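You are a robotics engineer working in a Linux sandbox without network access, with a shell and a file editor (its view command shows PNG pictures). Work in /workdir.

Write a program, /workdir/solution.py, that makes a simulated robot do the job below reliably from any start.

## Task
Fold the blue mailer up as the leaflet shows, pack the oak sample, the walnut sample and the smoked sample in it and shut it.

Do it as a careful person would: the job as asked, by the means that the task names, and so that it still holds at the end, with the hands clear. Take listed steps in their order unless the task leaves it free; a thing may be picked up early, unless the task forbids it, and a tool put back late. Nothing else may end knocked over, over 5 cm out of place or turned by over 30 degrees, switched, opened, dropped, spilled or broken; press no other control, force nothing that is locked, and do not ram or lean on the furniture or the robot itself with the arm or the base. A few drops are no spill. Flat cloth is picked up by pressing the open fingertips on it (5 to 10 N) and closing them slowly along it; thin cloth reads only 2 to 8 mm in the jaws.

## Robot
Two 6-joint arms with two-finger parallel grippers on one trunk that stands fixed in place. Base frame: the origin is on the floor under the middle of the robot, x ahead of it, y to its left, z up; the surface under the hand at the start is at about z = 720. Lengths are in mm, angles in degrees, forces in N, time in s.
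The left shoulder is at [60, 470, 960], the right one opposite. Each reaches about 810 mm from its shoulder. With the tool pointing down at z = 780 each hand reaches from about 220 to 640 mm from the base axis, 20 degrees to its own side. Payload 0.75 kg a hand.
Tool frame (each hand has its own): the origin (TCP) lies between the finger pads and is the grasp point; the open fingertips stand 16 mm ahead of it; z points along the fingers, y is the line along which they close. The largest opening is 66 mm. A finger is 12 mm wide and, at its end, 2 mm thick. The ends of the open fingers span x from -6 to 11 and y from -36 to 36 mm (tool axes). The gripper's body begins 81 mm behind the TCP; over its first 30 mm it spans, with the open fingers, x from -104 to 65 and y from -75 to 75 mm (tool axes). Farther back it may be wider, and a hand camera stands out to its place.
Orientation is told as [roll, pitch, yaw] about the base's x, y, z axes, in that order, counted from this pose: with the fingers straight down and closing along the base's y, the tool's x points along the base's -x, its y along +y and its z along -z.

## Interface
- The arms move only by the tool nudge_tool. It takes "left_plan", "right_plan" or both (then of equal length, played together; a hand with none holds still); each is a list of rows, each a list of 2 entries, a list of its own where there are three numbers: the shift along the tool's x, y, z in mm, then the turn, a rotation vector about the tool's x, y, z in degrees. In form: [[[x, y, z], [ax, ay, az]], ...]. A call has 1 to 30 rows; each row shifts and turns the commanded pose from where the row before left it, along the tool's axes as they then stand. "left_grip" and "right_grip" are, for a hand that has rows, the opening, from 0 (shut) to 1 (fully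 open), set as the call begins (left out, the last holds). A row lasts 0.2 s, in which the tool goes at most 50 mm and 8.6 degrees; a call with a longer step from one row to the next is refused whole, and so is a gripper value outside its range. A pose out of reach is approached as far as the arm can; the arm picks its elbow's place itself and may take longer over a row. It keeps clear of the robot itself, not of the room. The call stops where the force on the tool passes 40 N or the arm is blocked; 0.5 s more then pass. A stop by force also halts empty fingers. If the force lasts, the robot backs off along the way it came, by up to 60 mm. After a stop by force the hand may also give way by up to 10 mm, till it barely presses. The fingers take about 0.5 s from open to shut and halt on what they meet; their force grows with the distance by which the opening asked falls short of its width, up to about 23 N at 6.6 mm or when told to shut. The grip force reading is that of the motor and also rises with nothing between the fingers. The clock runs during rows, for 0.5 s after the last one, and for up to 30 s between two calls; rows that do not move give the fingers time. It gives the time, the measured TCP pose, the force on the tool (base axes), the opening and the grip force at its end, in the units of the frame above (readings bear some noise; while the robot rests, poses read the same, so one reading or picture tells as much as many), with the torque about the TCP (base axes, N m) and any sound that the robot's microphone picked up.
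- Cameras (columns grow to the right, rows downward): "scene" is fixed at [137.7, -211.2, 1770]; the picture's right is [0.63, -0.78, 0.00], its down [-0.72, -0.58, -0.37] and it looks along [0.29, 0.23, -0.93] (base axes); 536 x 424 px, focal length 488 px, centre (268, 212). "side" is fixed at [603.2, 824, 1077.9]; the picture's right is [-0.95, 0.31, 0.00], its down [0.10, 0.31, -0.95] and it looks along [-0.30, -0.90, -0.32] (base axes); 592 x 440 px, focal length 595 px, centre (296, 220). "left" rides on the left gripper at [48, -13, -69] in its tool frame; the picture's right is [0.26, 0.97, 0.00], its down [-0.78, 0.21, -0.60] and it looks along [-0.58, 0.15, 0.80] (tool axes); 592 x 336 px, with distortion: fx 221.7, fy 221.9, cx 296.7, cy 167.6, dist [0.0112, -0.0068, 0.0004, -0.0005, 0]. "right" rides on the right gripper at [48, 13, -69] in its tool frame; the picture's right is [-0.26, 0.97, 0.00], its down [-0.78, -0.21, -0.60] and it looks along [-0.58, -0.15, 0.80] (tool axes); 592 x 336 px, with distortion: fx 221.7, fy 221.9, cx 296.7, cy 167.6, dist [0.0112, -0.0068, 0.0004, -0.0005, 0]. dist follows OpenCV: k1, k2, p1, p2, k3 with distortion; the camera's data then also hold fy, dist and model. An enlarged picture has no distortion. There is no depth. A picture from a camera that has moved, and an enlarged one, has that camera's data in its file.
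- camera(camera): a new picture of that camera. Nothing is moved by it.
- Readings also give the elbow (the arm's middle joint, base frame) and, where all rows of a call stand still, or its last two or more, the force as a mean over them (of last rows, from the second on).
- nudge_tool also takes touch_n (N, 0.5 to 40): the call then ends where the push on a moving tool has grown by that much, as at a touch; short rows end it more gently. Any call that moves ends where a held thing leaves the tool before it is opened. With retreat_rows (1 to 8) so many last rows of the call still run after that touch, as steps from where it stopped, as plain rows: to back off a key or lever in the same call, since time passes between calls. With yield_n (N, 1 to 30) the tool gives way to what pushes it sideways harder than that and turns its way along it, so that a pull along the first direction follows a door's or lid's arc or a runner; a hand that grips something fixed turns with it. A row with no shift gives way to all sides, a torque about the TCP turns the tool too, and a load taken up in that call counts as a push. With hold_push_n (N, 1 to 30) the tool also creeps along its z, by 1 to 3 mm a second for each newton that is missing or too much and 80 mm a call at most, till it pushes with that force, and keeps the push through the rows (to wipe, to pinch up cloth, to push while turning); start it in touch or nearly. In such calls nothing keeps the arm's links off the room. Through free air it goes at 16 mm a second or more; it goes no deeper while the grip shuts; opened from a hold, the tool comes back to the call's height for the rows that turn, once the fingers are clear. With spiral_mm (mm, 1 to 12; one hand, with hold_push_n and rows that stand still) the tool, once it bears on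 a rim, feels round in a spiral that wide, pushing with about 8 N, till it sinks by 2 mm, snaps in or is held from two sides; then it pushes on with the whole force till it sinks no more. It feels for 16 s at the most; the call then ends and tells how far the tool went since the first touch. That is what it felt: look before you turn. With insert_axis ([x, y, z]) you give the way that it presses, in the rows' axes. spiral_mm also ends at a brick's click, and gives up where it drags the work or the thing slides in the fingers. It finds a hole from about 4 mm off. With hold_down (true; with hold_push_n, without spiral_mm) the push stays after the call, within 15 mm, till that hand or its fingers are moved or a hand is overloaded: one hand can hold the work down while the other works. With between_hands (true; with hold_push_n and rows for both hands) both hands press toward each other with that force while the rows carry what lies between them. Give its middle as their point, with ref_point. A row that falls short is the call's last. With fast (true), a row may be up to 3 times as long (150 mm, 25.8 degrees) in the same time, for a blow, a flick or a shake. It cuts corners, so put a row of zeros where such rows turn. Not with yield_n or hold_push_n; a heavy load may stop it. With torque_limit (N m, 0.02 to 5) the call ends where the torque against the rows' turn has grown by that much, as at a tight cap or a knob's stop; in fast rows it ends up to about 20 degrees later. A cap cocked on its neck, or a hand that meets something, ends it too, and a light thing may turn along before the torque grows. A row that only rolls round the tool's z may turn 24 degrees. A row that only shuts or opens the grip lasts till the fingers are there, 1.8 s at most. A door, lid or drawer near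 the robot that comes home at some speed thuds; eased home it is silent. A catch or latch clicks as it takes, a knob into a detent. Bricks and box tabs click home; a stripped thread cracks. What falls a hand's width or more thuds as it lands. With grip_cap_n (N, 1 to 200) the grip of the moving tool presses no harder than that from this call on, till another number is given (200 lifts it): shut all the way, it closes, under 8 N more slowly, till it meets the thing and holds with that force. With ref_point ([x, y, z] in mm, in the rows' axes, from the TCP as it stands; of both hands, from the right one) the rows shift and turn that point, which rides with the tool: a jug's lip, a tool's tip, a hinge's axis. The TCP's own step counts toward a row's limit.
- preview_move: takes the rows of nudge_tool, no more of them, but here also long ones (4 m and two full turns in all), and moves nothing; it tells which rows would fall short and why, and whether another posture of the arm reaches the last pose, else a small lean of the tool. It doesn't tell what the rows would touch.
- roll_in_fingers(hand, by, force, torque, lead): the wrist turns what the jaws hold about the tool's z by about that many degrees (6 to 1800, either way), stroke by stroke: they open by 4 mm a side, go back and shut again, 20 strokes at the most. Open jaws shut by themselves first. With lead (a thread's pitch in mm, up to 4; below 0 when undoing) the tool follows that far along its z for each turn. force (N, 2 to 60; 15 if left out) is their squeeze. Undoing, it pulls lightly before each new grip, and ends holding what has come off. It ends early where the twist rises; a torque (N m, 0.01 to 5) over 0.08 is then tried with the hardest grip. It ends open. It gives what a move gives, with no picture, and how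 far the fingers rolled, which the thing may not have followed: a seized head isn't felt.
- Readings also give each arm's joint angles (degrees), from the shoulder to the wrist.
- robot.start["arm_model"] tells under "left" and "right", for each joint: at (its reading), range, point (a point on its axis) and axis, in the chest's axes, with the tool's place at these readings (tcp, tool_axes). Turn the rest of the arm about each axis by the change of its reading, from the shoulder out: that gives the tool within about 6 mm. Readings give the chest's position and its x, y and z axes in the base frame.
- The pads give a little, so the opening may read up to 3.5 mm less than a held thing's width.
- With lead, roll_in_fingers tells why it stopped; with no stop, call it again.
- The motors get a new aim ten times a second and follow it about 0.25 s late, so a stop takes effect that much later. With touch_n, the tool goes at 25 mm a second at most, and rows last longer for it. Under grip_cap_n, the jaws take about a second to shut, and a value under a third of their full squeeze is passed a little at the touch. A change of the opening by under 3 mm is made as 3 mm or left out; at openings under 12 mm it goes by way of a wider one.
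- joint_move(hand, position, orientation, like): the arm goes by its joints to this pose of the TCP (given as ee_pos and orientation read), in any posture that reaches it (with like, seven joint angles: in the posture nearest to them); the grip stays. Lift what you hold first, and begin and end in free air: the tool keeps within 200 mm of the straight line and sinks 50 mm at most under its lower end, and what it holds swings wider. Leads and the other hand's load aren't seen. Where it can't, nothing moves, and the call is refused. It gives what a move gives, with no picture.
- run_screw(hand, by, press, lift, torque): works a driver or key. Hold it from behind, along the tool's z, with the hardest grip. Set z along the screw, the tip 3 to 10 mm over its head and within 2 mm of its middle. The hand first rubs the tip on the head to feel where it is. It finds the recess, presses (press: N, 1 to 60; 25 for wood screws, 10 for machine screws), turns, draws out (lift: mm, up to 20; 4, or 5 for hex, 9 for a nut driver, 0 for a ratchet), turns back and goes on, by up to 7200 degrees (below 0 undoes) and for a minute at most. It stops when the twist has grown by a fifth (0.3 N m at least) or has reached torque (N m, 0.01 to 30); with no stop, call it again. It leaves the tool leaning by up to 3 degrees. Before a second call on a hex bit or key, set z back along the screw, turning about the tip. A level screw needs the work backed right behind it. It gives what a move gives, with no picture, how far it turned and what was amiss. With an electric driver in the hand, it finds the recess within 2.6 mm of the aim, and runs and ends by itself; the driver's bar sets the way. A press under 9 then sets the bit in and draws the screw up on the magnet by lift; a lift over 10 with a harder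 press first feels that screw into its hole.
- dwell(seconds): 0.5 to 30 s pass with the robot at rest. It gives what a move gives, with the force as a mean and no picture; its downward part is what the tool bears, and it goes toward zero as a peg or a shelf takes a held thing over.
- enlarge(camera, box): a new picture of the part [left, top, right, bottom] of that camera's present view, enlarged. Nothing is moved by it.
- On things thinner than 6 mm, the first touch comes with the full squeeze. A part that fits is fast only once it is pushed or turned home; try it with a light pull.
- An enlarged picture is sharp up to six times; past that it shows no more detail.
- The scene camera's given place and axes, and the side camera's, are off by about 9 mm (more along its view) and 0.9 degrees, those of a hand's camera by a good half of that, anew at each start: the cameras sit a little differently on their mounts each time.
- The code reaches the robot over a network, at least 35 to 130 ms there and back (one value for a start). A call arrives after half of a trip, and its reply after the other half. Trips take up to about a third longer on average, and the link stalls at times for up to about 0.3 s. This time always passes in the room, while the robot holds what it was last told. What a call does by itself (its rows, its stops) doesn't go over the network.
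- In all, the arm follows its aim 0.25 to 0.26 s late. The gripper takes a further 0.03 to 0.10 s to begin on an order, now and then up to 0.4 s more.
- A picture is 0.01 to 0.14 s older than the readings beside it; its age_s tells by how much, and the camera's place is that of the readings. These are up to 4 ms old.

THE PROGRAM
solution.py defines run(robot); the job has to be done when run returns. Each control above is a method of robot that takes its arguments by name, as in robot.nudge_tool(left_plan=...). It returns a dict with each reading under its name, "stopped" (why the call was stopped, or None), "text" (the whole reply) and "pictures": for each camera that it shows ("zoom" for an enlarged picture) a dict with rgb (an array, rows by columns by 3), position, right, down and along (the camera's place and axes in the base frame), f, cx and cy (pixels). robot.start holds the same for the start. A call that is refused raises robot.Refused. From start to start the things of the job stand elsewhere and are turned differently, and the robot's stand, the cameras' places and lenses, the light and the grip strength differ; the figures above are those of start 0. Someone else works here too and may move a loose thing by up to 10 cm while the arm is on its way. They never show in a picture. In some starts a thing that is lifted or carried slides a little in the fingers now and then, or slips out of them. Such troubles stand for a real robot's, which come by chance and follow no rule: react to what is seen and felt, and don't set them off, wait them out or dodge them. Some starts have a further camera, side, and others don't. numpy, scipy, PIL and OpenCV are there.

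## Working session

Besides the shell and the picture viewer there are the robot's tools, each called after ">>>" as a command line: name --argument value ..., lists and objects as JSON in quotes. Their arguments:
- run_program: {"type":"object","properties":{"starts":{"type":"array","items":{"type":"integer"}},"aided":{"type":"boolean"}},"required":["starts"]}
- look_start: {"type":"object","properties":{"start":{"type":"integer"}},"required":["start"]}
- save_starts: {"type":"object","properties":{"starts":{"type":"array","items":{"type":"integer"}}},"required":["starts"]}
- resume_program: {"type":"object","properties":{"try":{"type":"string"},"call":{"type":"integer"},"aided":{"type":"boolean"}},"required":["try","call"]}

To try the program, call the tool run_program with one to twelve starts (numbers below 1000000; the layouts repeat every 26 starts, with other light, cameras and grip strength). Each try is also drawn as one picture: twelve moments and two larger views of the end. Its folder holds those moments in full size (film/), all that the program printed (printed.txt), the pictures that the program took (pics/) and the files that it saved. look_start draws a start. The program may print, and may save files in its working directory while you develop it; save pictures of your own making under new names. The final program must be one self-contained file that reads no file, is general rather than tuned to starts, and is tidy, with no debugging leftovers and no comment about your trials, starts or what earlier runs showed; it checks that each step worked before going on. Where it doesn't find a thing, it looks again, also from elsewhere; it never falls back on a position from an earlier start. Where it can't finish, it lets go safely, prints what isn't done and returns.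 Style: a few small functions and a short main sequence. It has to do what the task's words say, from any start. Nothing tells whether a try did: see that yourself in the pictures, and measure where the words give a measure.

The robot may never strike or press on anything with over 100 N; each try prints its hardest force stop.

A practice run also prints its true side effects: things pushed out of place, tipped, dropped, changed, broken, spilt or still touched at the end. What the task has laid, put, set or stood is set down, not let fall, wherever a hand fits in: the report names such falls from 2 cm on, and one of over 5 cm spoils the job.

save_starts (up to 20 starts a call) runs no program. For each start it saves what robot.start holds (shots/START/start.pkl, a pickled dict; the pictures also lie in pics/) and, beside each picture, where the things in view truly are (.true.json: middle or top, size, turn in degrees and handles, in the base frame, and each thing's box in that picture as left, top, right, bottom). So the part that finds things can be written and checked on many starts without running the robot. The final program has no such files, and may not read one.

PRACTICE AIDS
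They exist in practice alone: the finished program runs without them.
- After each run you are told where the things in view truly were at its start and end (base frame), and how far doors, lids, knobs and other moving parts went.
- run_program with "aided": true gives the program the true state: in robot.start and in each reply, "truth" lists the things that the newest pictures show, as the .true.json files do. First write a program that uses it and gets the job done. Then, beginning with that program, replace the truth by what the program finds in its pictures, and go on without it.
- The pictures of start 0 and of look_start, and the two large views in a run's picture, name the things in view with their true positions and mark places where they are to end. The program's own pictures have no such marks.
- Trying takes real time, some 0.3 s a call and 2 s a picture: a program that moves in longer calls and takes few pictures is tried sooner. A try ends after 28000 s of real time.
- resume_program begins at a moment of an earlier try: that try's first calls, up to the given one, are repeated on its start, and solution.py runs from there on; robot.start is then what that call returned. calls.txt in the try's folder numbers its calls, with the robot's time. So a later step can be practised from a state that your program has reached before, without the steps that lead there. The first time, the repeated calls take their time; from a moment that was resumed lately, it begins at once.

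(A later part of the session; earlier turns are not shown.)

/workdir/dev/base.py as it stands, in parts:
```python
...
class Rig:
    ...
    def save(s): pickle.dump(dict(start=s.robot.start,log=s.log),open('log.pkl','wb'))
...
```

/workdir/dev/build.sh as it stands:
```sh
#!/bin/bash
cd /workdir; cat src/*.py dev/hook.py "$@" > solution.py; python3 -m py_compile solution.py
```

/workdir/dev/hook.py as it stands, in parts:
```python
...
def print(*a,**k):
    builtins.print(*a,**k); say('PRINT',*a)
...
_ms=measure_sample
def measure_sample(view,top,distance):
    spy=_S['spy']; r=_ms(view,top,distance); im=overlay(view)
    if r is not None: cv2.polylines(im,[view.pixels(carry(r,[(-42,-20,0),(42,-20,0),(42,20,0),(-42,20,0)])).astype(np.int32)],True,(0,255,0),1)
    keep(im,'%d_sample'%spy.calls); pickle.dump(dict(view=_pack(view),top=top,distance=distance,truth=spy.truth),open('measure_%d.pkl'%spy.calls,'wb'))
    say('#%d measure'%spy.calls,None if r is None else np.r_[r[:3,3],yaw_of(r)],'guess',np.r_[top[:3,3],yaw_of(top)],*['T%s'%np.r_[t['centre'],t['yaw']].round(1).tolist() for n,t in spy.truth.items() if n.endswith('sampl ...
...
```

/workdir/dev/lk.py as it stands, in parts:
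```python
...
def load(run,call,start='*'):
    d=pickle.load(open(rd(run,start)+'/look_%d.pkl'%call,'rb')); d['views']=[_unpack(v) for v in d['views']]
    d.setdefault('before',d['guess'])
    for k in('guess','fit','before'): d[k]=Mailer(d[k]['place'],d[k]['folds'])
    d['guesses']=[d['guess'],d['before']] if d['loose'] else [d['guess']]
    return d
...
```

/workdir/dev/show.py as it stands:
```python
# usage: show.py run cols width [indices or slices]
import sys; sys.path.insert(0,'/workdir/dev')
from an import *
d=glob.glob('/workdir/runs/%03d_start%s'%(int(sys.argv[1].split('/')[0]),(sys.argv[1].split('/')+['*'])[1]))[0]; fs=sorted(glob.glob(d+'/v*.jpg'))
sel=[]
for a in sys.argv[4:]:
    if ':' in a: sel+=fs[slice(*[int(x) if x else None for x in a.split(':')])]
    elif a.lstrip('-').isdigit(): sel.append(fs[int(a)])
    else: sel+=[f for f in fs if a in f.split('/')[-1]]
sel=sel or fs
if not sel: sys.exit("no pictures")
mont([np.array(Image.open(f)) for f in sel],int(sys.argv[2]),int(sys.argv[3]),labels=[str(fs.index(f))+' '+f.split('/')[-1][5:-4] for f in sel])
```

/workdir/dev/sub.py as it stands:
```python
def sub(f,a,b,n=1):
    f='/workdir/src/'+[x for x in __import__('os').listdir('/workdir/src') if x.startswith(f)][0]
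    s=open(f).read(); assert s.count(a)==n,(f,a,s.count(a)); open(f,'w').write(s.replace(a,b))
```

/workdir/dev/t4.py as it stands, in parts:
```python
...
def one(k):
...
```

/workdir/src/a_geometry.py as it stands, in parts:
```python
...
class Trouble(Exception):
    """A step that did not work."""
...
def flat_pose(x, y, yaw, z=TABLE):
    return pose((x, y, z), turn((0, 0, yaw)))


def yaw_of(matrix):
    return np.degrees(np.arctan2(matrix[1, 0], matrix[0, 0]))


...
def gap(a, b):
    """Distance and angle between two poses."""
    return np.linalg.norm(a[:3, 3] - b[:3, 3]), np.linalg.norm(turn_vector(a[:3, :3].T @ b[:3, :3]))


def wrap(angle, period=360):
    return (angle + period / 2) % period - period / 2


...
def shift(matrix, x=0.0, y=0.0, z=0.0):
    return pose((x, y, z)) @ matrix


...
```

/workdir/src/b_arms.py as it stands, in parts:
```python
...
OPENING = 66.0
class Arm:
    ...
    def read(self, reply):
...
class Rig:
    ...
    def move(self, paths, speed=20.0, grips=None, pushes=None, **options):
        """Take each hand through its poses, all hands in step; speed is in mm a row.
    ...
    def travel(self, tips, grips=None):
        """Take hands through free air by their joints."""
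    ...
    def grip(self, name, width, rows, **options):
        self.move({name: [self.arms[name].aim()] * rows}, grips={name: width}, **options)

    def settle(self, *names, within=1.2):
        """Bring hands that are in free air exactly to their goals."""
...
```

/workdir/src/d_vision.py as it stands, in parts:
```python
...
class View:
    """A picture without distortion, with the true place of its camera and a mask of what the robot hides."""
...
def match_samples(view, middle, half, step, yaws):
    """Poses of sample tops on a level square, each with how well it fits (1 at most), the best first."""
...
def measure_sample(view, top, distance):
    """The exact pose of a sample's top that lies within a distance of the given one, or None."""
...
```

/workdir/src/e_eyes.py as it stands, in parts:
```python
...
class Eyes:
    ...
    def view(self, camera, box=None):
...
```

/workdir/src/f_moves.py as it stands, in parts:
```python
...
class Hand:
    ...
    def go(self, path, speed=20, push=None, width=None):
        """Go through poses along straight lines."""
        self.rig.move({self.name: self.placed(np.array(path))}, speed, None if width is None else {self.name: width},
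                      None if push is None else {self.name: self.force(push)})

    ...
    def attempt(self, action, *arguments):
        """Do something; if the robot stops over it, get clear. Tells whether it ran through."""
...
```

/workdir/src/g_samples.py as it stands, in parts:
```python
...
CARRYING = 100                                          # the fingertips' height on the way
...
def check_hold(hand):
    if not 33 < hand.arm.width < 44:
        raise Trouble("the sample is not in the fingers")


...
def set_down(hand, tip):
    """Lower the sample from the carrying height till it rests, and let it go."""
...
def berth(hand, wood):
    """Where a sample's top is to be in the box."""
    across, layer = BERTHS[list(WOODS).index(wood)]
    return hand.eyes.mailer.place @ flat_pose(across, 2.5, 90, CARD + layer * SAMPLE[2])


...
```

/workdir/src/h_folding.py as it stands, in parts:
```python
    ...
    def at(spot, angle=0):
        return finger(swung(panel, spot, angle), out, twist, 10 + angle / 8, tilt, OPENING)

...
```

```bash
cd /workdir && cat dev/sub.py && cat > dev/s1.py <<'E'
import sys; sys.path.insert(0,'dev')
from sub import sub
sub('g','''def pick(hand, top, grip):
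    """Look at a sample from close by, take it and lift it."""
    rig, name = hand.rig, hand.name
    rig.travel({name: shift(top @ grip, z=CARRYING)}, {name: OPENING})
    rig.move({name: shift(top @ grip, z=60)})
    seen = measure_sample(hand.eyes.view(name), top, 25)
    if seen is None or abs(wrap(yaw_of(seen) - yaw_of(top), 180)) > 15:
        raise Trouble("the sample is no longer where it was")
    tip = flat_pose(*seen[:2, 3], yaw_of(top) + wrap(yaw_of(seen) - yaw_of(top), 180), top[2, 3]) @ grip
    rig.move({name: shift(tip, z=22)})
    hand.settle()
    rig.move({name: tip}, 6)
    hand.grip(0, 5)
    check_hold(hand)
    rig.move({name: shift(tip, z=CARRYING)}, 15)
    check_hold(hand)
''','''def sample_near(hand, top, distance):
    """A sample's top as the hand's camera sees it, which has to be within a distance of the given one."""
    seen = measure_sample(hand.eyes.view(hand.name), top, 25)
    turned = 90 if seen is None else wrap(yaw_of(seen) - yaw_of(top), 180)
    if abs(turned) > 15 or gap(seen, top)[0] > distance:
        raise Trouble("the sample is no longer where it was")
    return flat_pose(*seen[:2, 3], yaw_of(top) + turned, top[2, 3])


def pick(hand, top, grip):
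    """Look at a sample from close by, take it by its middle and lift it."""
    rig, name = hand.rig, hand.name
    rig.travel({name: shift(top @ grip, z=CARRYING)}, {name: OPENING})
    rig.move({name: shift(top @ grip, z=60)})
    top = sample_near(hand, top, 25)
    rig.move({name: shift(top @ grip, z=22)})
    hand.settle()
    sample_near(hand, top, 8)
    rig.move({name: top @ grip}, 6)
    hand.grip(0, 5)
    check_hold(hand)
    sample_near(hand, top, 8)
    rig.move({name: shift(top @ grip, z=CARRYING)}, 15)
    check_hold(hand)
''')
E
python3 dev/s1.py && printf 'SNAP=False\nUPTO=2\n' > dev/x.py && dev/build.sh dev/x.py
```

```text
def sub(f,a,b,n=1):
    f='/workdir/src/'+[x for x in __import__('os').listdir('/workdir/src') if x.startswith(f)][0]
    s=open(f).read(); assert s.count(a)==n,(f,a,s.count(a)); open(f,'w').write(s.replace(a,b))
```

>>> run_program --starts '[69,57,35]' --aided true

```text
start 69: the program ran to its end; ended at 581 s after 300 calls; force stops 0; side effects: none; picture: runs/069_start69/film.png
truly, at the start (base frame, mm): blue mailer middle [378.0, -5.0, 721.0], turned -119.0 degrees; oak sample middle [351.0, 259.0, 728.0], turned 43.0 degrees; blue mailer inside top [381.0, -6.0, 723.0], turned -119.0 degrees; walnut sample middle [572.0, 186.0, 728.0], turned -174.0 degrees; smoked sample middle [509.0, -259.0, 728.0], turned 180.0 degrees; blue mailer right outer wall middle [320.0, -108.0, 721.0], turned to -0.0 degrees (shut 90.0, open 0.0); blue mailer right wall top middle [303.0, -138.0, 721.0], turned to -0.0 degrees (shut 90.0, open 0.0); blue mailer left inner wall middle [469.0, 158.0, 721.0], turned to -0.0 degrees (shut 90.0, open 0.0); blue mailer right back ear middle [396.0, -138.0, 721.0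], turned to 0.0 degrees (shut 90.0, open 0.0); blue mailer left front ear middle [360.0, 129.0, 721.0], turned to -0.0 degrees (shut 90.0, open 0.0); blue mailer left wall top middle [452.0, 129.0, 721.0], turned to -0.0 degrees (shut 90.0, open 0.0); blue mailer right inner wall middle [287.0, -167.0, 721.0], turned to -0.0 degrees (shut 90.0, open 0.0); blue mailer right front ear middle [255.0, -59.0, 721.0], turned to -0.0 degrees (shut 90.0, open 0.0); blue mailer left outer wall middle [436.0, 99.0, 721.0], turned to -0.0 degrees (shut 90.0, open 0.0); blue mailer back wall middle [450.0, -45.0, 721.0], turned to -0.0 degrees (shut 90.0, open 0.0); blue mailer front wall middle [307.0, 35.0, 721.0], turned to 0.0 degrees (shut 90.0, open 0.0)
truly, at the end (base frame, mm): blue mailer middle [378.0, -5.0, 721.0], turned -119.0 degrees; oak sample middle [351.0, 259.0, 728.0], turned 43.0 degrees; blue mailer inside top [381.0, -6.0, 723.0], turned -119.0 degrees; walnut sample middle [580.0, 182.0, 728.0], turned -174.0 degrees; smoked sample middle [509.0, -259.0, 728.0], turned 180.0 degrees; blue mailer right inner wall middle [287.0, -167.0, 721.0], turned to -0.0 degrees (shut 90.0, open 0.0); blue mailer right back ear middle [396.0, -138.0, 721.0], turned to 0.0 degrees (shut 90.0, open 0.0); blue mailer left front ear middle [360.0, 129.0, 721.0], turned to -0.0 degrees (shut 90.0, open 0.0); blue mailer right wall top middle [303.0, -138.0, 721.0], turned to -0.0 degrees (shut 90.0, open 0.0); blue mailer right lid wing middle [471.0, -171.0, 721.0], turned to 0.0 degrees (shut 90.0, open 0.0); brass wing nut middle [348.0, 418.0, 730.0], turned -20.0 degrees; blue mailer left inner wall middle [469.0, 158.0, 721.0], turned to -0.0 degrees (shut 90.0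, open 0.0); blue mailer right outer wall middle [320.0, -108.0, 721.0], turned to -0.0 degrees (shut 90.0, open 0.0); blue mailer left wall top middle [452.0, 129.0, 721.0], turned to -0.0 degrees (shut 90.0, open 0.0); steel collar middle [423.0, 420.0, 725.0], turned 180.0 degrees; blue mailer left outer wall middle [436.0, 99.0, 721.0], turned to -0.0 degrees (shut 90.0, open 0.0)
truly, parts that move: blue mailer right outer wall turns from 90 (shut) to 0 (open) degrees: -0 at the start, -0 to -0 on the way, -0 at the end; blue mailer right wall top turns from 90 (shut) to 0 (open) degrees: -0 at the start, -0 to -0 on the way, -0 at the end; blue mailer left inner wall turns from 90 (shut) to 0 (open) degrees: -0 at the start, -0 to -0 on the way, -0 at the end; blue mailer right back ear turns from 90 (shut) to 0 (open) degrees: 0 at the start, 0 to 0 on the way, 0 at the end; blue mailer left front ear turns from 90 (shut) to 0 (open) degrees: -0 at the start, -0 to -0 on the way, -0 at the end; blue mailer left wall top turns from 90 (shut) to 0 (open) degrees: -0 at the start, -0 to -0 on the way, -0 at the end; blue mailer right inner wall turns from 90 (shut) to 0 (open) degrees: -0 at the start, -0 to -0 on the way, -0 at the end; blue mailer right front ear turns from 90 (shut) to 0 (open) degrees: -0 at the start, -0 to -0 on the way, -0 at the end
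set aside: the sample is no longer where it was
set aside: the sample is no longer where it was
set aside: the sample is no longer where it was
set aside: the sample is no longer where it was
set aside: the sample is no longer where it was
set aside: the sample is no longer where it was
set aside: the sample is no longer where it was
set aside: the sample is no longer where it was
Stopped, because the samples stay in the way. Not done: making room

start 57: the program ran to its end; ended at 320 s after 140 calls; force stops 0; side effects: none; picture: runs/069_start57/film.png
truly, at the start (base frame, mm): blue mailer middle [320.0, -88.0, 721.0], turned -113.0 degrees; oak sample middle [417.0, 249.0, 728.0], turned -126.0 degrees; blue mailer inside top [323.0, -89.0, 723.0], turned -113.0 degrees; walnut sample middle [523.0, 43.0, 728.0], turned 32.0 degrees; smoked sample middle [481.0, -346.0, 728.0], turned -169.0 degrees; blue mailer left wall top middle [379.0, 53.0, 721.0], turned to -0.0 degrees (shut 90.0, open 0.0); blue mailer left inner wall middle [392.0, 83.0, 721.0], turned to -0.0 degrees (shut 90.0, open 0.0); blue mailer left outer wall middle [366.0, 22.0, 721.0], turned to -0.0 degrees (shut 90.0, open 0.0); blue mailer left front ear middle [288.0, 43.0, 721.0], turned to -0.0 degrees (shut 90.0, open 0.0); blue mailer left back ear middle [436.0, -20.0, 721.0], turned to 0.0 degrees (shut 90.0, open 0.0); blue mailer right back ear middle [352.0, -218.0, 721.0], turned to 0.0 degrees (shut 90.0, open 0.0); blue mailer right lid wing middle [431.0, -243.0, 721.0], turned to 0.0 degrees (shut 90.0, open 0.0); blue mailer back wall middle [395.0, -120.0, 721.0], turned to -0.0 degrees (shut 90.0, open 0.0); blue mailer front wall middle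 [244.0, -56.0, 721.0], turned to 0.0 degrees (shut 90.0, open 0.0); blue mailer right outer wall middle [273.0, -197.0, 721.0], turned to -0.0 degrees (shut 90.0, open 0.0); blue mailer right wall top middle [260.0, -228.0, 721.0], turned to -0.0 degrees (shut 90.0, open 0.0)
truly, at the end (base frame, mm): blue mailer middle [320.0, -88.0, 721.0], turned -113.0 degrees; oak sample middle [544.0, 205.0, 728.0], turned -179.0 degrees; blue mailer inside top [323.0, -89.0, 723.0], turned -113.0 degrees; walnut sample middle [561.0, -376.0, 728.0], turned 22.0 degrees; smoked sample middle [481.0, -346.0, 728.0], turned -169.0 degrees; blue mailer right back ear middle [352.0, -218.0, 721.0], turned to 0.0 degrees (shut 90.0, open 0.0); blue mailer right lid wing middle [431.0, -243.0, 721.0], turned to 0.0 degrees (shut 90.0, open 0.0); blue mailer right wall top middle [260.0, -228.0, 721.0], turned to -0.0 degrees (shut 90.0, open 0.0); blue mailer right outer wall middle [273.0, -197.0, 721.0], turned to -0.0 degrees (shut 90.0, open 0.0); blue mailer right inner wall middle [247.0, -259.0, 721.0], turned to -0.0 degrees (shut 90.0, open 0.0); steel collar middle [373.0, 370.0, 725.0], turned 180.0 degrees; brass wing nut middle [298.0, 368.0, 730.0], turned -20.0 degrees; blue mailer back wall middle [395.0, -120.0, 721.0], turned to -0.0 degrees (shut 90.0, open 0.0); six-sided core middle [458.0, 435.0, 798.0], turned -90.0 degrees; blue mailer lid middle [469.0, -151.0, 721.0], turned to -0.0 degrees (shut 90.0, open 0.0); blue mailer left inner wall middle [392.0, 83.0, 721.0], turned to -0.0 degrees (shut 90.0, open 0.0)
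truly, parts that move: blue mailer left wall top turns from 90 (shut) to 0 (open) degrees: -0 at the start, -0 to -0 on the way, -0 at the end; blue mailer left inner wall turns from 90 (shut) to 0 (open) degrees: -0 at the start, -0 to -0 on the way, -0 at the end; blue mailer left outer wall turns from 90 (shut) to 0 (open) degrees: -0 at the start, -0 to -0 on the way, -0 at the end; blue mailer left front ear turns from 90 (shut) to 0 (open) degrees: -0 at the start, -0 to -0 on the way, -0 at the end; blue mailer left back ear turns from 90 (shut) to 0 (open) degrees: 0 at the start, 0 to 0 on the way, 0 at the end; blue mailer right back ear turns from 90 (shut) to 0 (open) degrees: 0 at the start, 0 to 0 on the way, 0 at the end; blue mailer right lid wing turns from 90 (shut) to 0 (open) degrees: 0 at the start, 0 to 0 on the way, 0 at the end; blue mailer back wall turns from 90 (shut) to 0 (open) degrees: -0 at the start, -0 to -0 on the way, -0 at the end
The mailer is folded, packed and shut.

start 35: the program ran to its end; ended at 230 s after 104 calls; force stops 0; side effects: none; picture: runs/069_start35/film.png
truly, at the start (base frame, mm): blue mailer middle [311.0, -34.0, 721.0], turned -52.0 degrees; oak sample middle [463.0, 248.0, 728.0], turned 57.0 degrees; blue mailer inside top [314.0, -32.0, 723.0], turned -52.0 degrees; walnut sample middle [466.0, 408.0, 728.0], turned 26.0 degrees; smoked sample middle [553.0, -261.0, 728.0], turned 124.0 degrees; blue mailer left lid wing middle [379.0, 144.0, 721.0], turned to 0.0 degrees (shut 90.0, open 0.0); blue mailer left back ear middle [309.0, 100.0, 721.0], turned to 0.0 degrees (shut 90.0, open 0.0); blue mailer right outer wall middle [384.0, -128.0, 721.0], turned to -0.0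 degrees (shut 90.0, open 0.0); blue mailer right front ear middle [313.0, -168.0, 721.0], turned to -0.0 degrees (shut 90.0, open 0.0); blue mailer lid middle [440.0, 65.0, 721.0], turned to -0.0 degrees (shut 90.0, open 0.0); blue mailer front wall middle [246.0, -84.0, 721.0], turned to 0.0 degrees (shut 90.0, open 0.0); blue mailer right wall top middle [404.0, -155.0, 721.0], turned to -0.0 degrees (shut 90.0, open 0.0); blue mailer right back ear middle [440.0, -70.0, 721.0], turned to 0.0 degrees (shut 90.0, open 0.0); blue mailer tuck flap middle [501.0, 112.0, 721.0], turned to -0.0 degrees (shut 90.0, open 0.0); blue mailer back wall middle [376.0, 16.0, 721.0], turned to -0.0 degrees (shut 90.0, open 0.0); blue mailer right inner wall middle [424.0, -181.0, 721.0], turned to -0.0 degrees (shut 90.0, open 0.0)
truly, at the end (base frame, mm): blue mailer middle [311.0, -34.0, 721.0], turned -52.0 degrees; oak sample middle [557.0, 220.0, 728.0], turned 0.0 degrees; blue mailer inside top [314.0, -32.0, 723.0], turned -52.0 degrees; walnut sample middle [466.0, 408.0, 728.0], turned 26.0 degrees; smoked sample middle [553.0, -261.0, 728.0], turned 124.0 degrees; blue mailer right front ear middle [313.0, -168.0, 721.0], turned to -0.0 degrees (shut 90.0, open 0.0); blue mailer right inner wall middle [424.0, -181.0, 721.0], turned to -0.0 degrees (shut 90.0, open 0.0); blue mailer left lid wing middle [379.0, 144.0, 721.0], turned to 0.0 degrees (shut 90.0, open 0.0); blue mailer right wall top middle [404.0, -155.0, 721.0], turned to -0.0 degrees (shut 90.0, open 0.0); blue mailer right outer wall middle [384.0, -128.0, 721.0], turned to -0.0 degrees (shut 90.0, open 0.0); blue mailer left back ear middle [309.0, 100.0, 721.0], turned to 0.0 degrees (shut 90.0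, open 0.0); blue mailer tuck flap middle [501.0, 112.0, 721.0], turned to -0.0 degrees (shut 90.0, open 0.0); blue mailer front wall middle [246.0, -84.0, 721.0], turned to 0.0 degrees (shut 90.0, open 0.0); blue mailer lid middle [440.0, 65.0, 721.0], turned to -0.0 degrees (shut 90.0, open 0.0); blue mailer left inner wall middle [198.0, 113.0, 721.0], turned to -0.0 degrees (shut 90.0, open 0.0); steel collar middle [373.0, 470.0, 725.0], turned 180.0 degrees
truly, parts that move: blue mailer left lid wing turns from 90 (shut) to 0 (open) degrees: 0 at the start, 0 to 0 on the way, 0 at the end; blue mailer left back ear turns from 90 (shut) to 0 (open) degrees: 0 at the start, 0 to 0 on the way, 0 at the end; blue mailer right outer wall turns from 90 (shut) to 0 (open) degrees: -0 at the start, -0 to -0 on the way, -0 at the end; blue mailer right front ear turns from 90 (shut) to 0 (open) degrees: -0 at the start, -0 to -0 on the way, -0 at the end; blue mailer lid turns from 90 (shut) to 0 (open) degrees: -0 at the start, -0 to -0 on the way, -0 at the end; blue mailer front wall turns from 90 (shut) to 0 (open) degrees: 0 at the start, 0 to 0 on the way, 0 at the end; blue mailer right wall top turns from 90 (shut) to 0 (open) degrees: -0 at the start, -0 to -0 on the way, -0 at the end; blue mailer right back ear turns from 90 (shut) to 0 (open) degrees: 0 at the start, 0 to 0 on the way, 0 at the end
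The mailer is folded, packed and shut.
```

```bash
cd /workdir && for s in 69 57 35; do echo "-- $s"; grep -E 'measure|PRINT' runs/069_start$s/log.txt | head -12 | cut -c1-130; done; python3 dev/show.py 069/69 3 592 _sample >/dev/null; python3 - <<'E'
from PIL import Image
im=Image.open('/workdir/dev/a.png'); im.crop((0,0,im.width,336)).save('/workdir/dev/a.png')
E
```

```text
-- 69
#69 measure [ 570.   181.5  736.  -174. ] guess [570.  180.  736.    7.5] T[572.0, 186.0, 728.0, -174.0]
#75 measure [ 569.   180.5  736.  -174. ] guess [570.  181.5 736.    6. ] T[572.0, 186.0, 728.0, -174.0]
#78 measure None guess [570.  181.5 736.    6. ] T[573.0, 188.0, 728.0, -174.0]
PRINT set aside: the sample is no longer where it was
#98 measure [ 570.   182.5  736.  -174. ] guess [572.5 182.5 736.    7.5] T[573.0, 188.0, 728.0, -174.0]
#105 measure [ 569.   182.5  736.  -174. ] guess [570.  182.5 736.    6. ] T[573.0, 188.0, 728.0, -174.0]
#108 measure None guess [570.  182.5 736.    6. ] T[575.0, 187.0, 728.0, -174.0]
PRINT set aside: the sample is no longer where it was
#128 measure [ 572.5  182.5  736.  -174. ] guess [572.5 182.5 736.    7.5] T[575.0, 187.0, 728.0, -174.0]
#132 measure [ 571.5  182.5  736.  -174. ] guess [572.5 182.5 736.    6. ] T[575.0, 187.0, 728.0, -174.0]
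#135 measure None guess [572.5 182.5 736.    6. ] T[575.0, 186.0, 728.0, -174.0]
PRINT set aside: the sample is no longer where it was
-- 57
#72 measure [ 421.   246.5  736.  -127.5] guess [422.5 245.  736.   52.5] T[417.0, 249.0, 728.0, -126.0]
#79 measure [ 419.5  247.5  736.  -127.5] guess [421.  246.5 736.   52.5] T[417.0, 249.0, 728.0, -126.0]
#82 measure [ 423.5  244.   736.  -127.5] guess [421.  246.5 736.   52.5] T[420.0, 247.0, 728.0, -127.0]
#107 measure [527.5  38.5 736.   31.5] guess [527.5  40.  736.   30. ] T[523.0, 43.0, 728.0, 32.0]
#114 measure [527.5  37.5 736.   31.5] guess [527.5  38.5 736.   31.5] T[523.0, 43.0, 728.0, 32.0]
#117 measure [526.5  42.5 736.   30. ] guess [527.5  38.5 736.   31.5] T[523.0, 46.0, 728.0, 32.0]
PRINT The mailer is folded, packed and shut.
-- 35
#72 measure [465.  248.5 736.   57. ] guess [465. 250. 736.  60.] T[463.0, 248.0, 728.0, 57.0]
#78 measure [465.  248.5 736.   57. ] guess [465.  248.5 736.   57. ] T[463.0, 248.0, 728.0, 57.0]
#81 measure [466.5 247.  736.   57. ] guess [465.  248.5 736.   57. ] T[464.0, 247.0, 728.0, 57.0]
PRINT The mailer is folded, packed and shut.
```

View /workdir/dev/a.png

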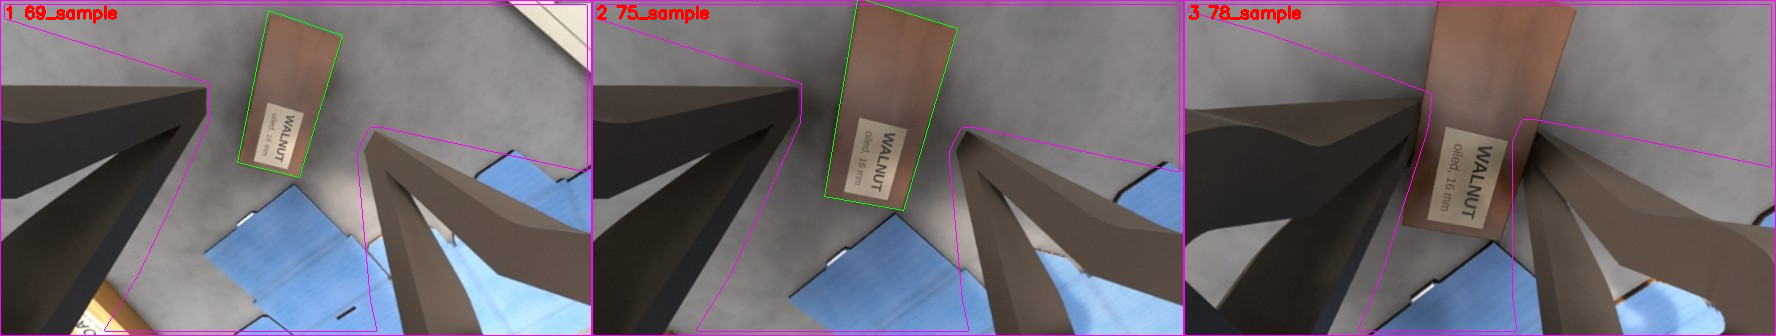

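```bash
cd /workdir && head -20 dev/t3.py | cut -c1-200; cat > dev/t6.py <<'E'
import sys,glob,pickle,re
exec(open('/workdir/dev/lk.py').read().split('# main')[0]) if 0 else None
src=''.join(open(f).read() for f in sorted(glob.glob('/workdir/src/*.py'))); exec(src)
def _unpack(d):
    v=View.__new__(View); v.__dict__.update(d); v.rgb=v.rgb.astype(np.float32); v.blue=300*(v.rgb[...,2]-v.rgb[...,0])/(v.rgb[...,2]+v.rgb[...,0]+40); return v
for d in sorted(glob.glob('/workdir/runs/%s_start*'%sys.argv[1])):
    o=[]
    for f in sorted(glob.glob(d+'/measure_*.pkl'),key=lambda f:int(re.findall(r'\d+',f)[-1]))[:int(sys.argv[2])]:
        m=pickle.load(open(f,'rb')); v=_unpack(m['view']); top=m['top']
        r=match_samples(v,top[:3,3],25,2.5,np.arange(0,360,7.5))
        o.append('%s:%s'%(re.findall(r'\d+',f)[-1],'/'.join('%.2f@%.0f'%(s,gap(t,top)[0]) for s,t in r)))
    print(d[-7:],*o)
E
python3 dev/t6.py 069 9; python3 dev/t6.py 068 9
```

```text
# find_blank on the start pictures of all shots
exec(open('/workdir/dev/lk.py').read())
import json
from multiprocessing import Pool
def one(k):
    r=FakeRobot(); r.start=pickle.load(open('/workdir/shots/%d/start.pkl'%k,'rb')); e=Eyes(Rig(r)); e.rig.picture=lambda c,b=None:r.start['pictures'][c]
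    T={t['name']:t for f in glob.glob('/workdir/shots/%d/pics/*.true.json'%k) for t in (lambda d:d if isinstance(d,list) else d['things'])(json.load(open(f)))}
    v=e.find_blank(); m=T['blue mailer']; v2=e.view('scene'); a,b=tally([v2],e.mailer,within=5)
    g=level_grid((400,0,TABLE),350,5); cast=[]
    for c in ('scene','left','right'):
        w=e.view(c); x,s=w.at(w.blue,g); y,_=w.at(w.rgb,g); cast.append('%4d/%3d L%3d'%(np.percentile(x[s],30),np.percentile(x[s],99),np.median(y[s])))
    return '%3d %5s %3d/%3d err(%3.0f,%3.0f,%4.1f) '%(k,v is not None,a,b,*(e.mailer.place[:2,3]-m['centre'][:2]),wrap(yaw_of(e.mailer.place)-m['yaw']))+' | '.join(cast)
ks=[int(a) for a in sys.argv[1:]] or sorted(int(d.split('/')[-1]) for d in glob.glob('/workdir/shots/*'))
print('\n'.join(Pool(2).map(one,ks)))
start35 72:0.88@2 78:0.86@0 81:0.62@4
start57 72:0.91@4 79:0.84@2 82:0.60@4 107:0.85@2 114:0.85@0 117:0.70@5
start69 69:0.71@2 75:0.65@0 78:0.33@7 98:0.72@2 105:0.59@0 108:0.34@32 128:0.73@0 132:0.63@0 135:0.34@32
start63 76:0.87@2 534:0.93@2 553:0.93@6 567:0.79@2 589:0.94@4 603:0.70@18/0.36@23 631:0.56@2 655:0.72@2
start65 75:0.64@2 532:0.73@4 558:0.80@2 579:0.93@2 593:0.71@6 613:0.92@2 626:0.68@6 648:0.74@6
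start66 74:0.67@2 516:0.89@4 532:0.94@2 546:0.80@2 566:0.94@2 579:0.67@0 598:0.71@4
start67 72:0.90@2 508:0.85@2 530:0.90@0 543:0.70@2 561:0.94@2 574:0.63@4 595:0.73@2
start69 74:0.73@0 105:0.76@5 135:0.87@0 582:0.90@4 604:0.92@2 618:0.75@0 638:0.94@2 652:0.63@5 673:0.79@0
start70 75:0.73@4 108:0.76@2 555:0.82@2 577:0.91@2 591:0.76@4 613:0.92@2 627:0.76@4 647:0.79@2
start71 75:0.82@2 512:0.86@5 533:0.90@2 547:0.74@0 566:0.93@2 580:0.63@2 602:0.81@2
start72 75:0.79@4 106:0.85@4 542:0.89@6 561:0.92@6 575:0.73@6 592:0.94@2 606:0.70@6 629:0.77@0
start73 75:0.85@0 105:0.60@2 566:0.85@2 588:0.90@2 602:0.79@0 627:0.83@0 647:0.94@2 660:0.63@2 680:0.74@4
start74 496:0.89@18 522:0.88@0 540:0.92@4 554:0.80@0 578:0.95@0 592:0.60@7 615:0.76@4
start75 71:0.82@0 95:0.62@0 119:0.72@6 562:0.93@2 581:0.92@4 594:0.76@0 609:0.92@0 622:0.66@4 643:0.76@0
start76 74:0.73@0 106:0.73@6 615:0.91@2 634:0.93@8 648:0.74@2 670:0.94@2 683:0.66@4 703:0.80@2
```

```bash
cd /workdir && sed -i 's/np.arange(0,360,7.5))/np.add.outer(yaw_of(top)+np.array([0,180]),np.arange(-15,16,3)).ravel())/' dev/t6.py && python3 dev/t6.py 069 9; python3 dev/t6.py 068 9; python3 dev/t6.py 059 9 | tr ' ' '\n' | grep -E ':0\.[3-6]' | tr '\n' ' '
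```

```text
start35 72:0.91@2 78:0.91@0 81:0.62@4
start57 72:0.91@4 79:0.84@2 82:0.60@4 107:0.85@2 114:0.84@0 117:0.67@5
start69 69:0.73@0 75:0.66@2 78:0.34@0 98:0.72@2 105:0.57@0 108:0.33@2 128:0.73@0 132:0.62@0 135:0.34@2
start63 76:0.87@2 534:0.93@2 553:0.92@6 567:0.82@2 589:0.92@4 603:0.71@18/0.36@23 631:0.58@4 655:0.74@2
start65 75:0.64@2 532:0.78@4 558:0.80@2 579:0.91@2 593:0.76@4 613:0.91@2 626:0.68@6 648:0.73@5
start66 74:0.69@2 516:0.89@4 532:0.94@2 546:0.80@2 566:0.93@2 579:0.67@0 598:0.71@4
start67 72:0.90@2 508:0.90@2 530:0.90@0 543:0.75@2 561:0.93@2 574:0.68@4 595:0.74@2
start69 74:0.75@2 105:0.76@5 135:0.91@0 582:0.90@4 604:0.93@2 618:0.75@0 638:0.92@2 652:0.63@5 673:0.78@0
start70 75:0.80@4 108:0.81@2 555:0.84@2 577:0.92@2 591:0.76@4 613:0.90@0 627:0.76@4 647:0.77@2
start71 75:0.82@2 512:0.93@5 533:0.93@2 547:0.77@2 566:0.93@2 580:0.67@4 602:0.80@2
start72 75:0.79@4 106:0.91@4 542:0.89@6 561:0.91@6 575:0.73@6 592:0.93@2 606:0.70@6 629:0.74@0
start73 75:0.91@0 105:0.62@4 566:0.91@2 588:0.90@2 602:0.84@0 627:0.87@0 647:0.92@2 660:0.68@2 680:0.76@4
start74 496:0.89@18 522:0.88@0 540:0.91@4 554:0.80@0 578:0.91@0 592:0.63@7 615:0.74@4
start75 71:0.90@0 95:0.65@0 119:0.77@6 562:0.93@2 581:0.92@4 594:0.76@0 609:0.90@0 622:0.66@4 643:0.74@0
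start76 74:0.76@0 106:0.74@6 615:0.91@2 634:0.92@8 648:0.78@2 670:0.93@2 683:0.66@4 703:0.78@2
641:0.68@6 621:0.60@0 630:0.69@4 76:0.65@2 610:0.63@0 679:0.66@0 614:0.62@5 635:0.69@0 640:0.68@0 656:0.67@0 616:0.65@2 641:0.67@0 
```

```bash
cd /workdir && cat > dev/s1.py <<'E'
import sys; sys.path.insert(0,'dev')
from sub import sub
sub('g','''def sample_near(hand, top, distance):
    """A sample's top as the hand's camera sees it, which has to be within a distance of the given one."""
    seen = measure_sample(hand.eyes.view(hand.name), top, 25)
    turned = 90 if seen is None else wrap(yaw_of(seen) - yaw_of(top), 180)
    if abs(turned) > 15 or gap(seen, top)[0] > distance:
        raise Trouble("the sample is no longer where it was")
    return flat_pose(*seen[:2, 3], yaw_of(top) + turned, top[2, 3])
''','''def sample_near(hand, top, distance, least):
    """A sample's top as the hand's camera sees it, if that is within a distance of the given one."""
    seen = measure_sample(hand.eyes.view(hand.name), top, distance, least)
    turned = 90 if seen is None else wrap(yaw_of(seen) - yaw_of(top), 180)
    if abs(turned) > 15:
        raise Trouble("the sample is not where it should be")
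    return flat_pose(*seen[:2, 3], yaw_of(top) + turned, top[2, 3])
''')
sub('g','top = sample_near(hand, top, 25)','top = sample_near(hand, top, 28, 0.42)')
sub('g','''    hand.settle()
    sample_near(hand, top, 8)
''','''    hand.settle()
    sample_near(hand, top, 9, 0.3)
''')
sub('g','''    sample_near(hand, top, 8)
''','')
sub('g','''    """Carry a sample into the box."""
''','''    """Carry a sample into the box, and see that it lies in its place there."""
''')
sub('g','''    set_down(hand, berth(hand, wood) @ grip)


def is_packed(hand, wood):
    """Whether the hand, over the box, sees the sample in its place there."""
    hand.grip(OPENING, 2)
    seen = measure_sample(hand.eyes.view(hand.name), berth(hand, wood), 12)
    hand.go(shift(hand.at(), x=260 - hand.at()[0, 3]), 30)
    return seen is not None and abs(wrap(yaw_of(seen) - yaw_of(berth(hand, wood)), 180)) < 12
''','''    set_down(hand, berth(hand, wood) @ grip)
    hand.grip(OPENING, 2)
    sample_near(hand, berth(hand, wood), 15, 0.45)
    hand.go(shift(hand.at(), x=260 - hand.at()[0, 3]), 30)
''')
sub('g','''hand.attempt(stow, top, grip, wood) and is_packed(hand, wood):''','''hand.attempt(stow, top, grip, wood):''')
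sub('d','''def measure_sample(view, top, distance):
    """The exact pose of a sample's top that lies within a distance of the given one, or None."""
    matches = [match for score, match in match_samples(view, top[:3, 3], distance, 2.5, np.arange(0, 360, 7.5))
               if score > 0.5]
    if not matches:
        return None
    rough = min(matches, key=lambda match: gap(match, top)[0])
    fine = match_samples(view, rough[:3, 3], 5, 1.0, yaw_of(rough) + np.arange(-6, 6.1, 1.5))
    return fine[0][1] if fine else rough
''','''def measure_sample(view, top, distance, least):
    """The exact pose of a sample's top that lies within a distance of the given one and fits so well, or None."""
    matches = [match for score, match in match_samples(view, top[:3, 3], 30, 2.5, np.arange(0, 360, 7.5))
               if score > least and gap(match, top)[0] < distance]
    if not matches:
        return None
    fine = match_samples(view, matches[0][:3, 3], 5, 1.0, yaw_of(matches[0]) + np.arange(-6, 6.1, 1.5))
    return fine[0][1] if fine else matches[0]
''')
E
python3 dev/s1.py && sed -i 's/^def measure_sample(view,top,distance):/def measure_sample(view,top,distance,least):/; s/r=_ms(view,top,distance)/r=_ms(view,top,distance,least)/' dev/hook.py && grep -n 'measure_sample\|is_packed' dev/*.py | cut -c1-160; cat src/a_geometry.py src/c_card.py
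```

```text
dev/dry.py:86:G['measure_sample']=lambda v,t,d:t; G['check_hold']=lambda h:None
dev/hook.py:91:_ms=measure_sample
dev/hook.py:92:def measure_sample(view,top,distance,least):
dev/s1.py:5:    seen = measure_sample(hand.eyes.view(hand.name), top, 25)
dev/s1.py:12:    seen = measure_sample(hand.eyes.view(hand.name), top, distance, least)
dev/s1.py:32:def is_packed(hand, wood):
dev/s1.py:35:    seen = measure_sample(hand.eyes.view(hand.name), berth(hand, wood), 12)
dev/s1.py:43:sub('g','''hand.attempt(stow, top, grip, wood) and is_packed(hand, wood):''','''hand.attempt(stow, top, grip, wood):''')
dev/s1.py:44:sub('d','''def measure_sample(view, top, distance):
dev/s1.py:53:''','''def measure_sample(view, top, distance, least):
"""Fold the blue mailer as its leaflet shows, pack the three wood samples and shut it.

Lengths are in mm, angles in degrees, poses are 4 x 4 matrices. The mailer's frame lies on
the table under the middle of its floor: u to the right, v toward the lid, w up.
"""
from contextlib import suppress
from copy import copy
from functools import partial
from itertools import chain, product

import cv2
import numpy as np
from scipy import ndimage
from scipy.optimize import least_squares, linear_sum_assignment
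from scipy.spatial import cKDTree
from scipy.spatial.transform import Rotation

TABLE = 720.0
CARD = 3.0
HANDS = {"left": -1, "right": 1}


class Trouble(Exception):
    """A step that did not work."""


class Slip(Trouble):
    """The robot stopped because what lay between its fingers gave way."""


# ---------------------------------------------------------------- geometry

def unit(vector):
    vector = np.asarray(vector, float)
    return vector / np.linalg.norm(vector)


def turn(vector):
    """The rotation matrix of a rotation vector in degrees."""
    return cv2.Rodrigues(np.radians(np.asarray(vector, float)))[0]


def turn_vector(matrix):
    return np.degrees(Rotation.from_matrix(matrix[:3, :3]).as_rotvec())


def pose(position=(0, 0, 0), rotation=np.eye(3)):
    matrix = np.eye(4)
    matrix[:3, :3], matrix[:3, 3] = rotation, position
    return matrix


def flat_pose(x, y, yaw, z=TABLE):
    return pose((x, y, z), turn((0, 0, yaw)))


def yaw_of(matrix):
    return np.degrees(np.arctan2(matrix[1, 0], matrix[0, 0]))


def hinge(point, axis, angle):
    rotation = turn(np.asarray(axis) * angle)
    return pose(point - rotation @ point, rotation)


def inverse(matrix):
    return np.linalg.inv(matrix)


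def carry(matrix, points):
    return np.asarray(points, float) @ matrix[:3, :3].T + matrix[:3, 3]


def between(a, b, share):
    swing = turn_vector(a[:3, :3].T @ b[:3, :3])
    return pose(a[:3, 3] + (b[:3, 3] - a[:3, 3]) * share, a[:3, :3] @ turn(swing * share))


def gap(a, b):
    """Distance and angle between two poses."""
    return np.linalg.norm(a[:3, 3] - b[:3, 3]), np.linalg.norm(turn_vector(a[:3, :3].T @ b[:3, :3]))


def wrap(angle, period=360):
    return (angle + period / 2) % period - period / 2


def heading(angle):
    return turn((0, 0, angle))[:, 0]


def shift(matrix, x=0.0, y=0.0, z=0.0):
    return pose((x, y, z)) @ matrix


def block(xs, ys, zs):
    return np.array([(x, y, z) for x in xs for y in ys for z in zs], float)


def inside(outline, points):
    """Which points of a plane lie within an outline."""
    a, b = outline[:, None], np.roll(outline, -1, axis=0)[:, None]
    spans = (a[..., 1] > points[:, 1]) != (b[..., 1] > points[:, 1])
    crossing = a[..., 0] + (points[:, 1] - a[..., 1]) * (b - a)[..., 0] / ((b - a)[..., 1] + 1e-9)
    return (spans & (crossing > points[:, 0])).sum(axis=0) % 2 == 1


# ---------------------------------------------------------------- the mailer's shape

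def across(half):
    """A whole outline from its right half."""
    return half + [(-u, v) for u, v in half[::-1]]


def lengthwise(half):
    """A whole outline from its far half."""
    return [(u, -v) for u, v in half] + half[::-1]


def cut_panels():
    """name: (parent, a point of the crease, the way the panel lies from it, outline), all in the flat blank."""
    ear = [(85, 54.5), (128.7, 54.5), (132.3, 58), (132.3, 94.5), (107, 108.5), (85, 110.3)]
    wing = [(77, 115), (86.5, 116.5), (104, 126), (117, 139.6), (129.3, 157), (129.3, 188), (77, 206)]
    panels = {
        "floor": (None, (0, 0), (0, 1), across([(88.2, -51.5), (88.2, 51.5)])),
        "front": ("floor", (0, -51.5), (0, -1), across([(4, -103), (10.7, -112.8), (85, -112.8), (85, -51.5)])),
        "back": ("floor", (0, 51.5), (0, 1), across([(85, 51.5), (85, 112.4)])),
        "lid": ("back", (0, 112.4), (0, 1), across([(77, 112.4), (77, 212)])),
        "tuck": ("lid", (0, 212), (0, 1), across([(72.5, 212), (72.5, 249), (70, 259), (62.5, 266.5), (52.5, 269)])),
    }
    for hand, side in HANDS.items():
        for name, parent, crease, outline in (
                ("front ear", "front", 85, [(u, -v) for u, v in ear[::-1]]),
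                ("back ear", "back", 85, ear),
                ("wing", "lid", 77, wing),
                ("outer", "floor", 88.2, lengthwise([(88.2, 52), (149.3, 53)])),
                ("top", hand + " outer", 149.3, lengthwise([(149.3, 49.3), (156.1, 49)])),
                ("inner", hand + " top", 156.1, lengthwise([(156.1, 49), (215, 46)]))):
            panels[f"{hand} {name}"] = (parent, (side * crease, 0), (side, 0),
                                        [(side * u, v) for u, v in outline][::side])
    return {name: (parent, np.array([*point, CARD / 2]), np.array([*way, 0.0]), np.array(outline, float))
            for name, (parent, point, way, outline) in panels.items()}


PANELS = cut_panels()


def rim_samples(name, spacing=4.0):
    """Points round a panel's outline, their outward normals, and which of them lie on a cut edge."""
    outline, points, normals = PANELS[name][3], [], []
    for a, b in zip(outline, np.roll(outline, -1, axis=0)):
        count, way = int(np.linalg.norm(b - a) // spacing), unit(b - a)
        points += [(*(a + (b - a) * (step + 0.5) / count), 0) for step in range(count)]
        normals += [(way[1], -way[0], 0)] * count
    beyond = (np.array(points) + np.array(normals))[:, :2]
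    joined = np.any([inside(outline, beyond) for *_, outline in PANELS.values()], axis=0)
    return np.array(points), np.array(normals), ~joined


RIMS = {name: rim_samples(name) for name in PANELS}


def hanging_on(name, apart=()):
    """A panel and all that swing with it, but for those that hang on the panels named apart."""
    children = [child for child, (parent, *_) in PANELS.items() if parent == name and child not in apart]
    return [name] + [panel for child in children for panel in hanging_on(child, apart)]


class Mailer:
    """Where the mailer stands and how far each crease is folded."""

    def __init__(self, place, folds=None):
        self.place = place
        self.folds = dict.fromkeys(list(PANELS)[1:], 0.0) | (folds or {})

    def bent(self, folds):
        return Mailer(self.place, self.folds | folds)

    def frames(self):
        """For each panel, the matrix that takes points of the flat blank to the base frame."""
        frames = {"floor": self.place}
        for name, angle in self.folds.items():
            parent, point, way, _ = PANELS[name]
            frames[name] = frames[parent] @ hinge(point, (way[1], -way[0], 0), angle)
        return frames

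    def covers(self, eye, points):
        """How far from the eye each ray through a point first meets card, as a share of the way to the point."""
        nearest = np.full(len(points), np.inf)
        for name, frame in self.frames().items():
            start, ends = carry(inverse(frame), eye), carry(inverse(frame), points)
            share = ((CARD if start[2] > CARD / 2 else 0) - start[2]) / (ends[:, 2] - start[2] + 1e-9)
            hits = inside(PANELS[name][3], (start + share[:, None] * (ends - start))[:, :2])
            nearest = np.where(hits & (share > 0), np.minimum(nearest, share), nearest)
        return nearest

    def corners(self):
        """Each panel's outline in the base frame."""
        return [carry(frame, np.insert(PANELS[name][3], 2, CARD, axis=1)) for name, frame in self.frames().items()]
```

```bash
cd /workdir && sed -i "s/G\['measure_sample'\]=lambda v,t,d:t/G['measure_sample']=lambda v,t,d,l:t/" dev/dry.py && cat src/*.py > solution.py && awk 'length>120{print FILENAME": "FNR}' solution.py; python3 -m pyflakes solution.py 2>&1 | head; python3 - <<'E'
import ast,re
s=open('/workdir/solution.py').read(); t=ast.parse(s)
names=[n.name for n in ast.walk(t) if isinstance(n,(ast.FunctionDef,ast.ClassDef))]+[x.id for n in t.body if isinstance(n,ast.Assign) for x in n.targets if isinstance(x,ast.Name)]+[a.asname or a.name for n in t.body if isinstance(n,(ast.Import,ast.ImportFrom)) for a in n.names]
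print([n for n in names if len(re.findall(r'\b'+n+r'\b',s))<2])
E
python3 dev/dry.py 3 7 9 2>&1 | tail -15 | cut -c1-200; cp solution.py dev/solution_v1.py
```

```text
python3.13: No module named pyflakes
['run']
  put [378.  20. 739.   0.]
== 8 packing the walnut sample 80s 24
  pick walnut left [538. 367. 111.] [ -0. -18.   0.]
  put [378. -30. 739.   0.]
== 9 packing the smoked sample 140s 44
  pick smoked right [ 438. -160.   -4.] [ 12. -42.  -5.]
set_aside>pick[rig.travel({name: shift(top @ grip, z=CARR] card -4 right f-/right wing
set_aside>pick[rig.move({name: top @ grip}, 6)] table 9 rightD405
grip>grip[self.move({name: [self.arms[name].aim()] *] table 9 rightD405
set_aside>set_down[rig.move({name: shift(tip, z=-1.5)}, 4)] table 8 rightD405
grip>grip[self.move({name: [self.arms[name].aim()] *] table 8 rightD405
  put [ 545. -235.  736.  -25.]
  pick smoked right [ 545. -235.  -25.] [ -0. -18.   0.]
  put [378.  -5. 755.   0.]
end 245s 82
```

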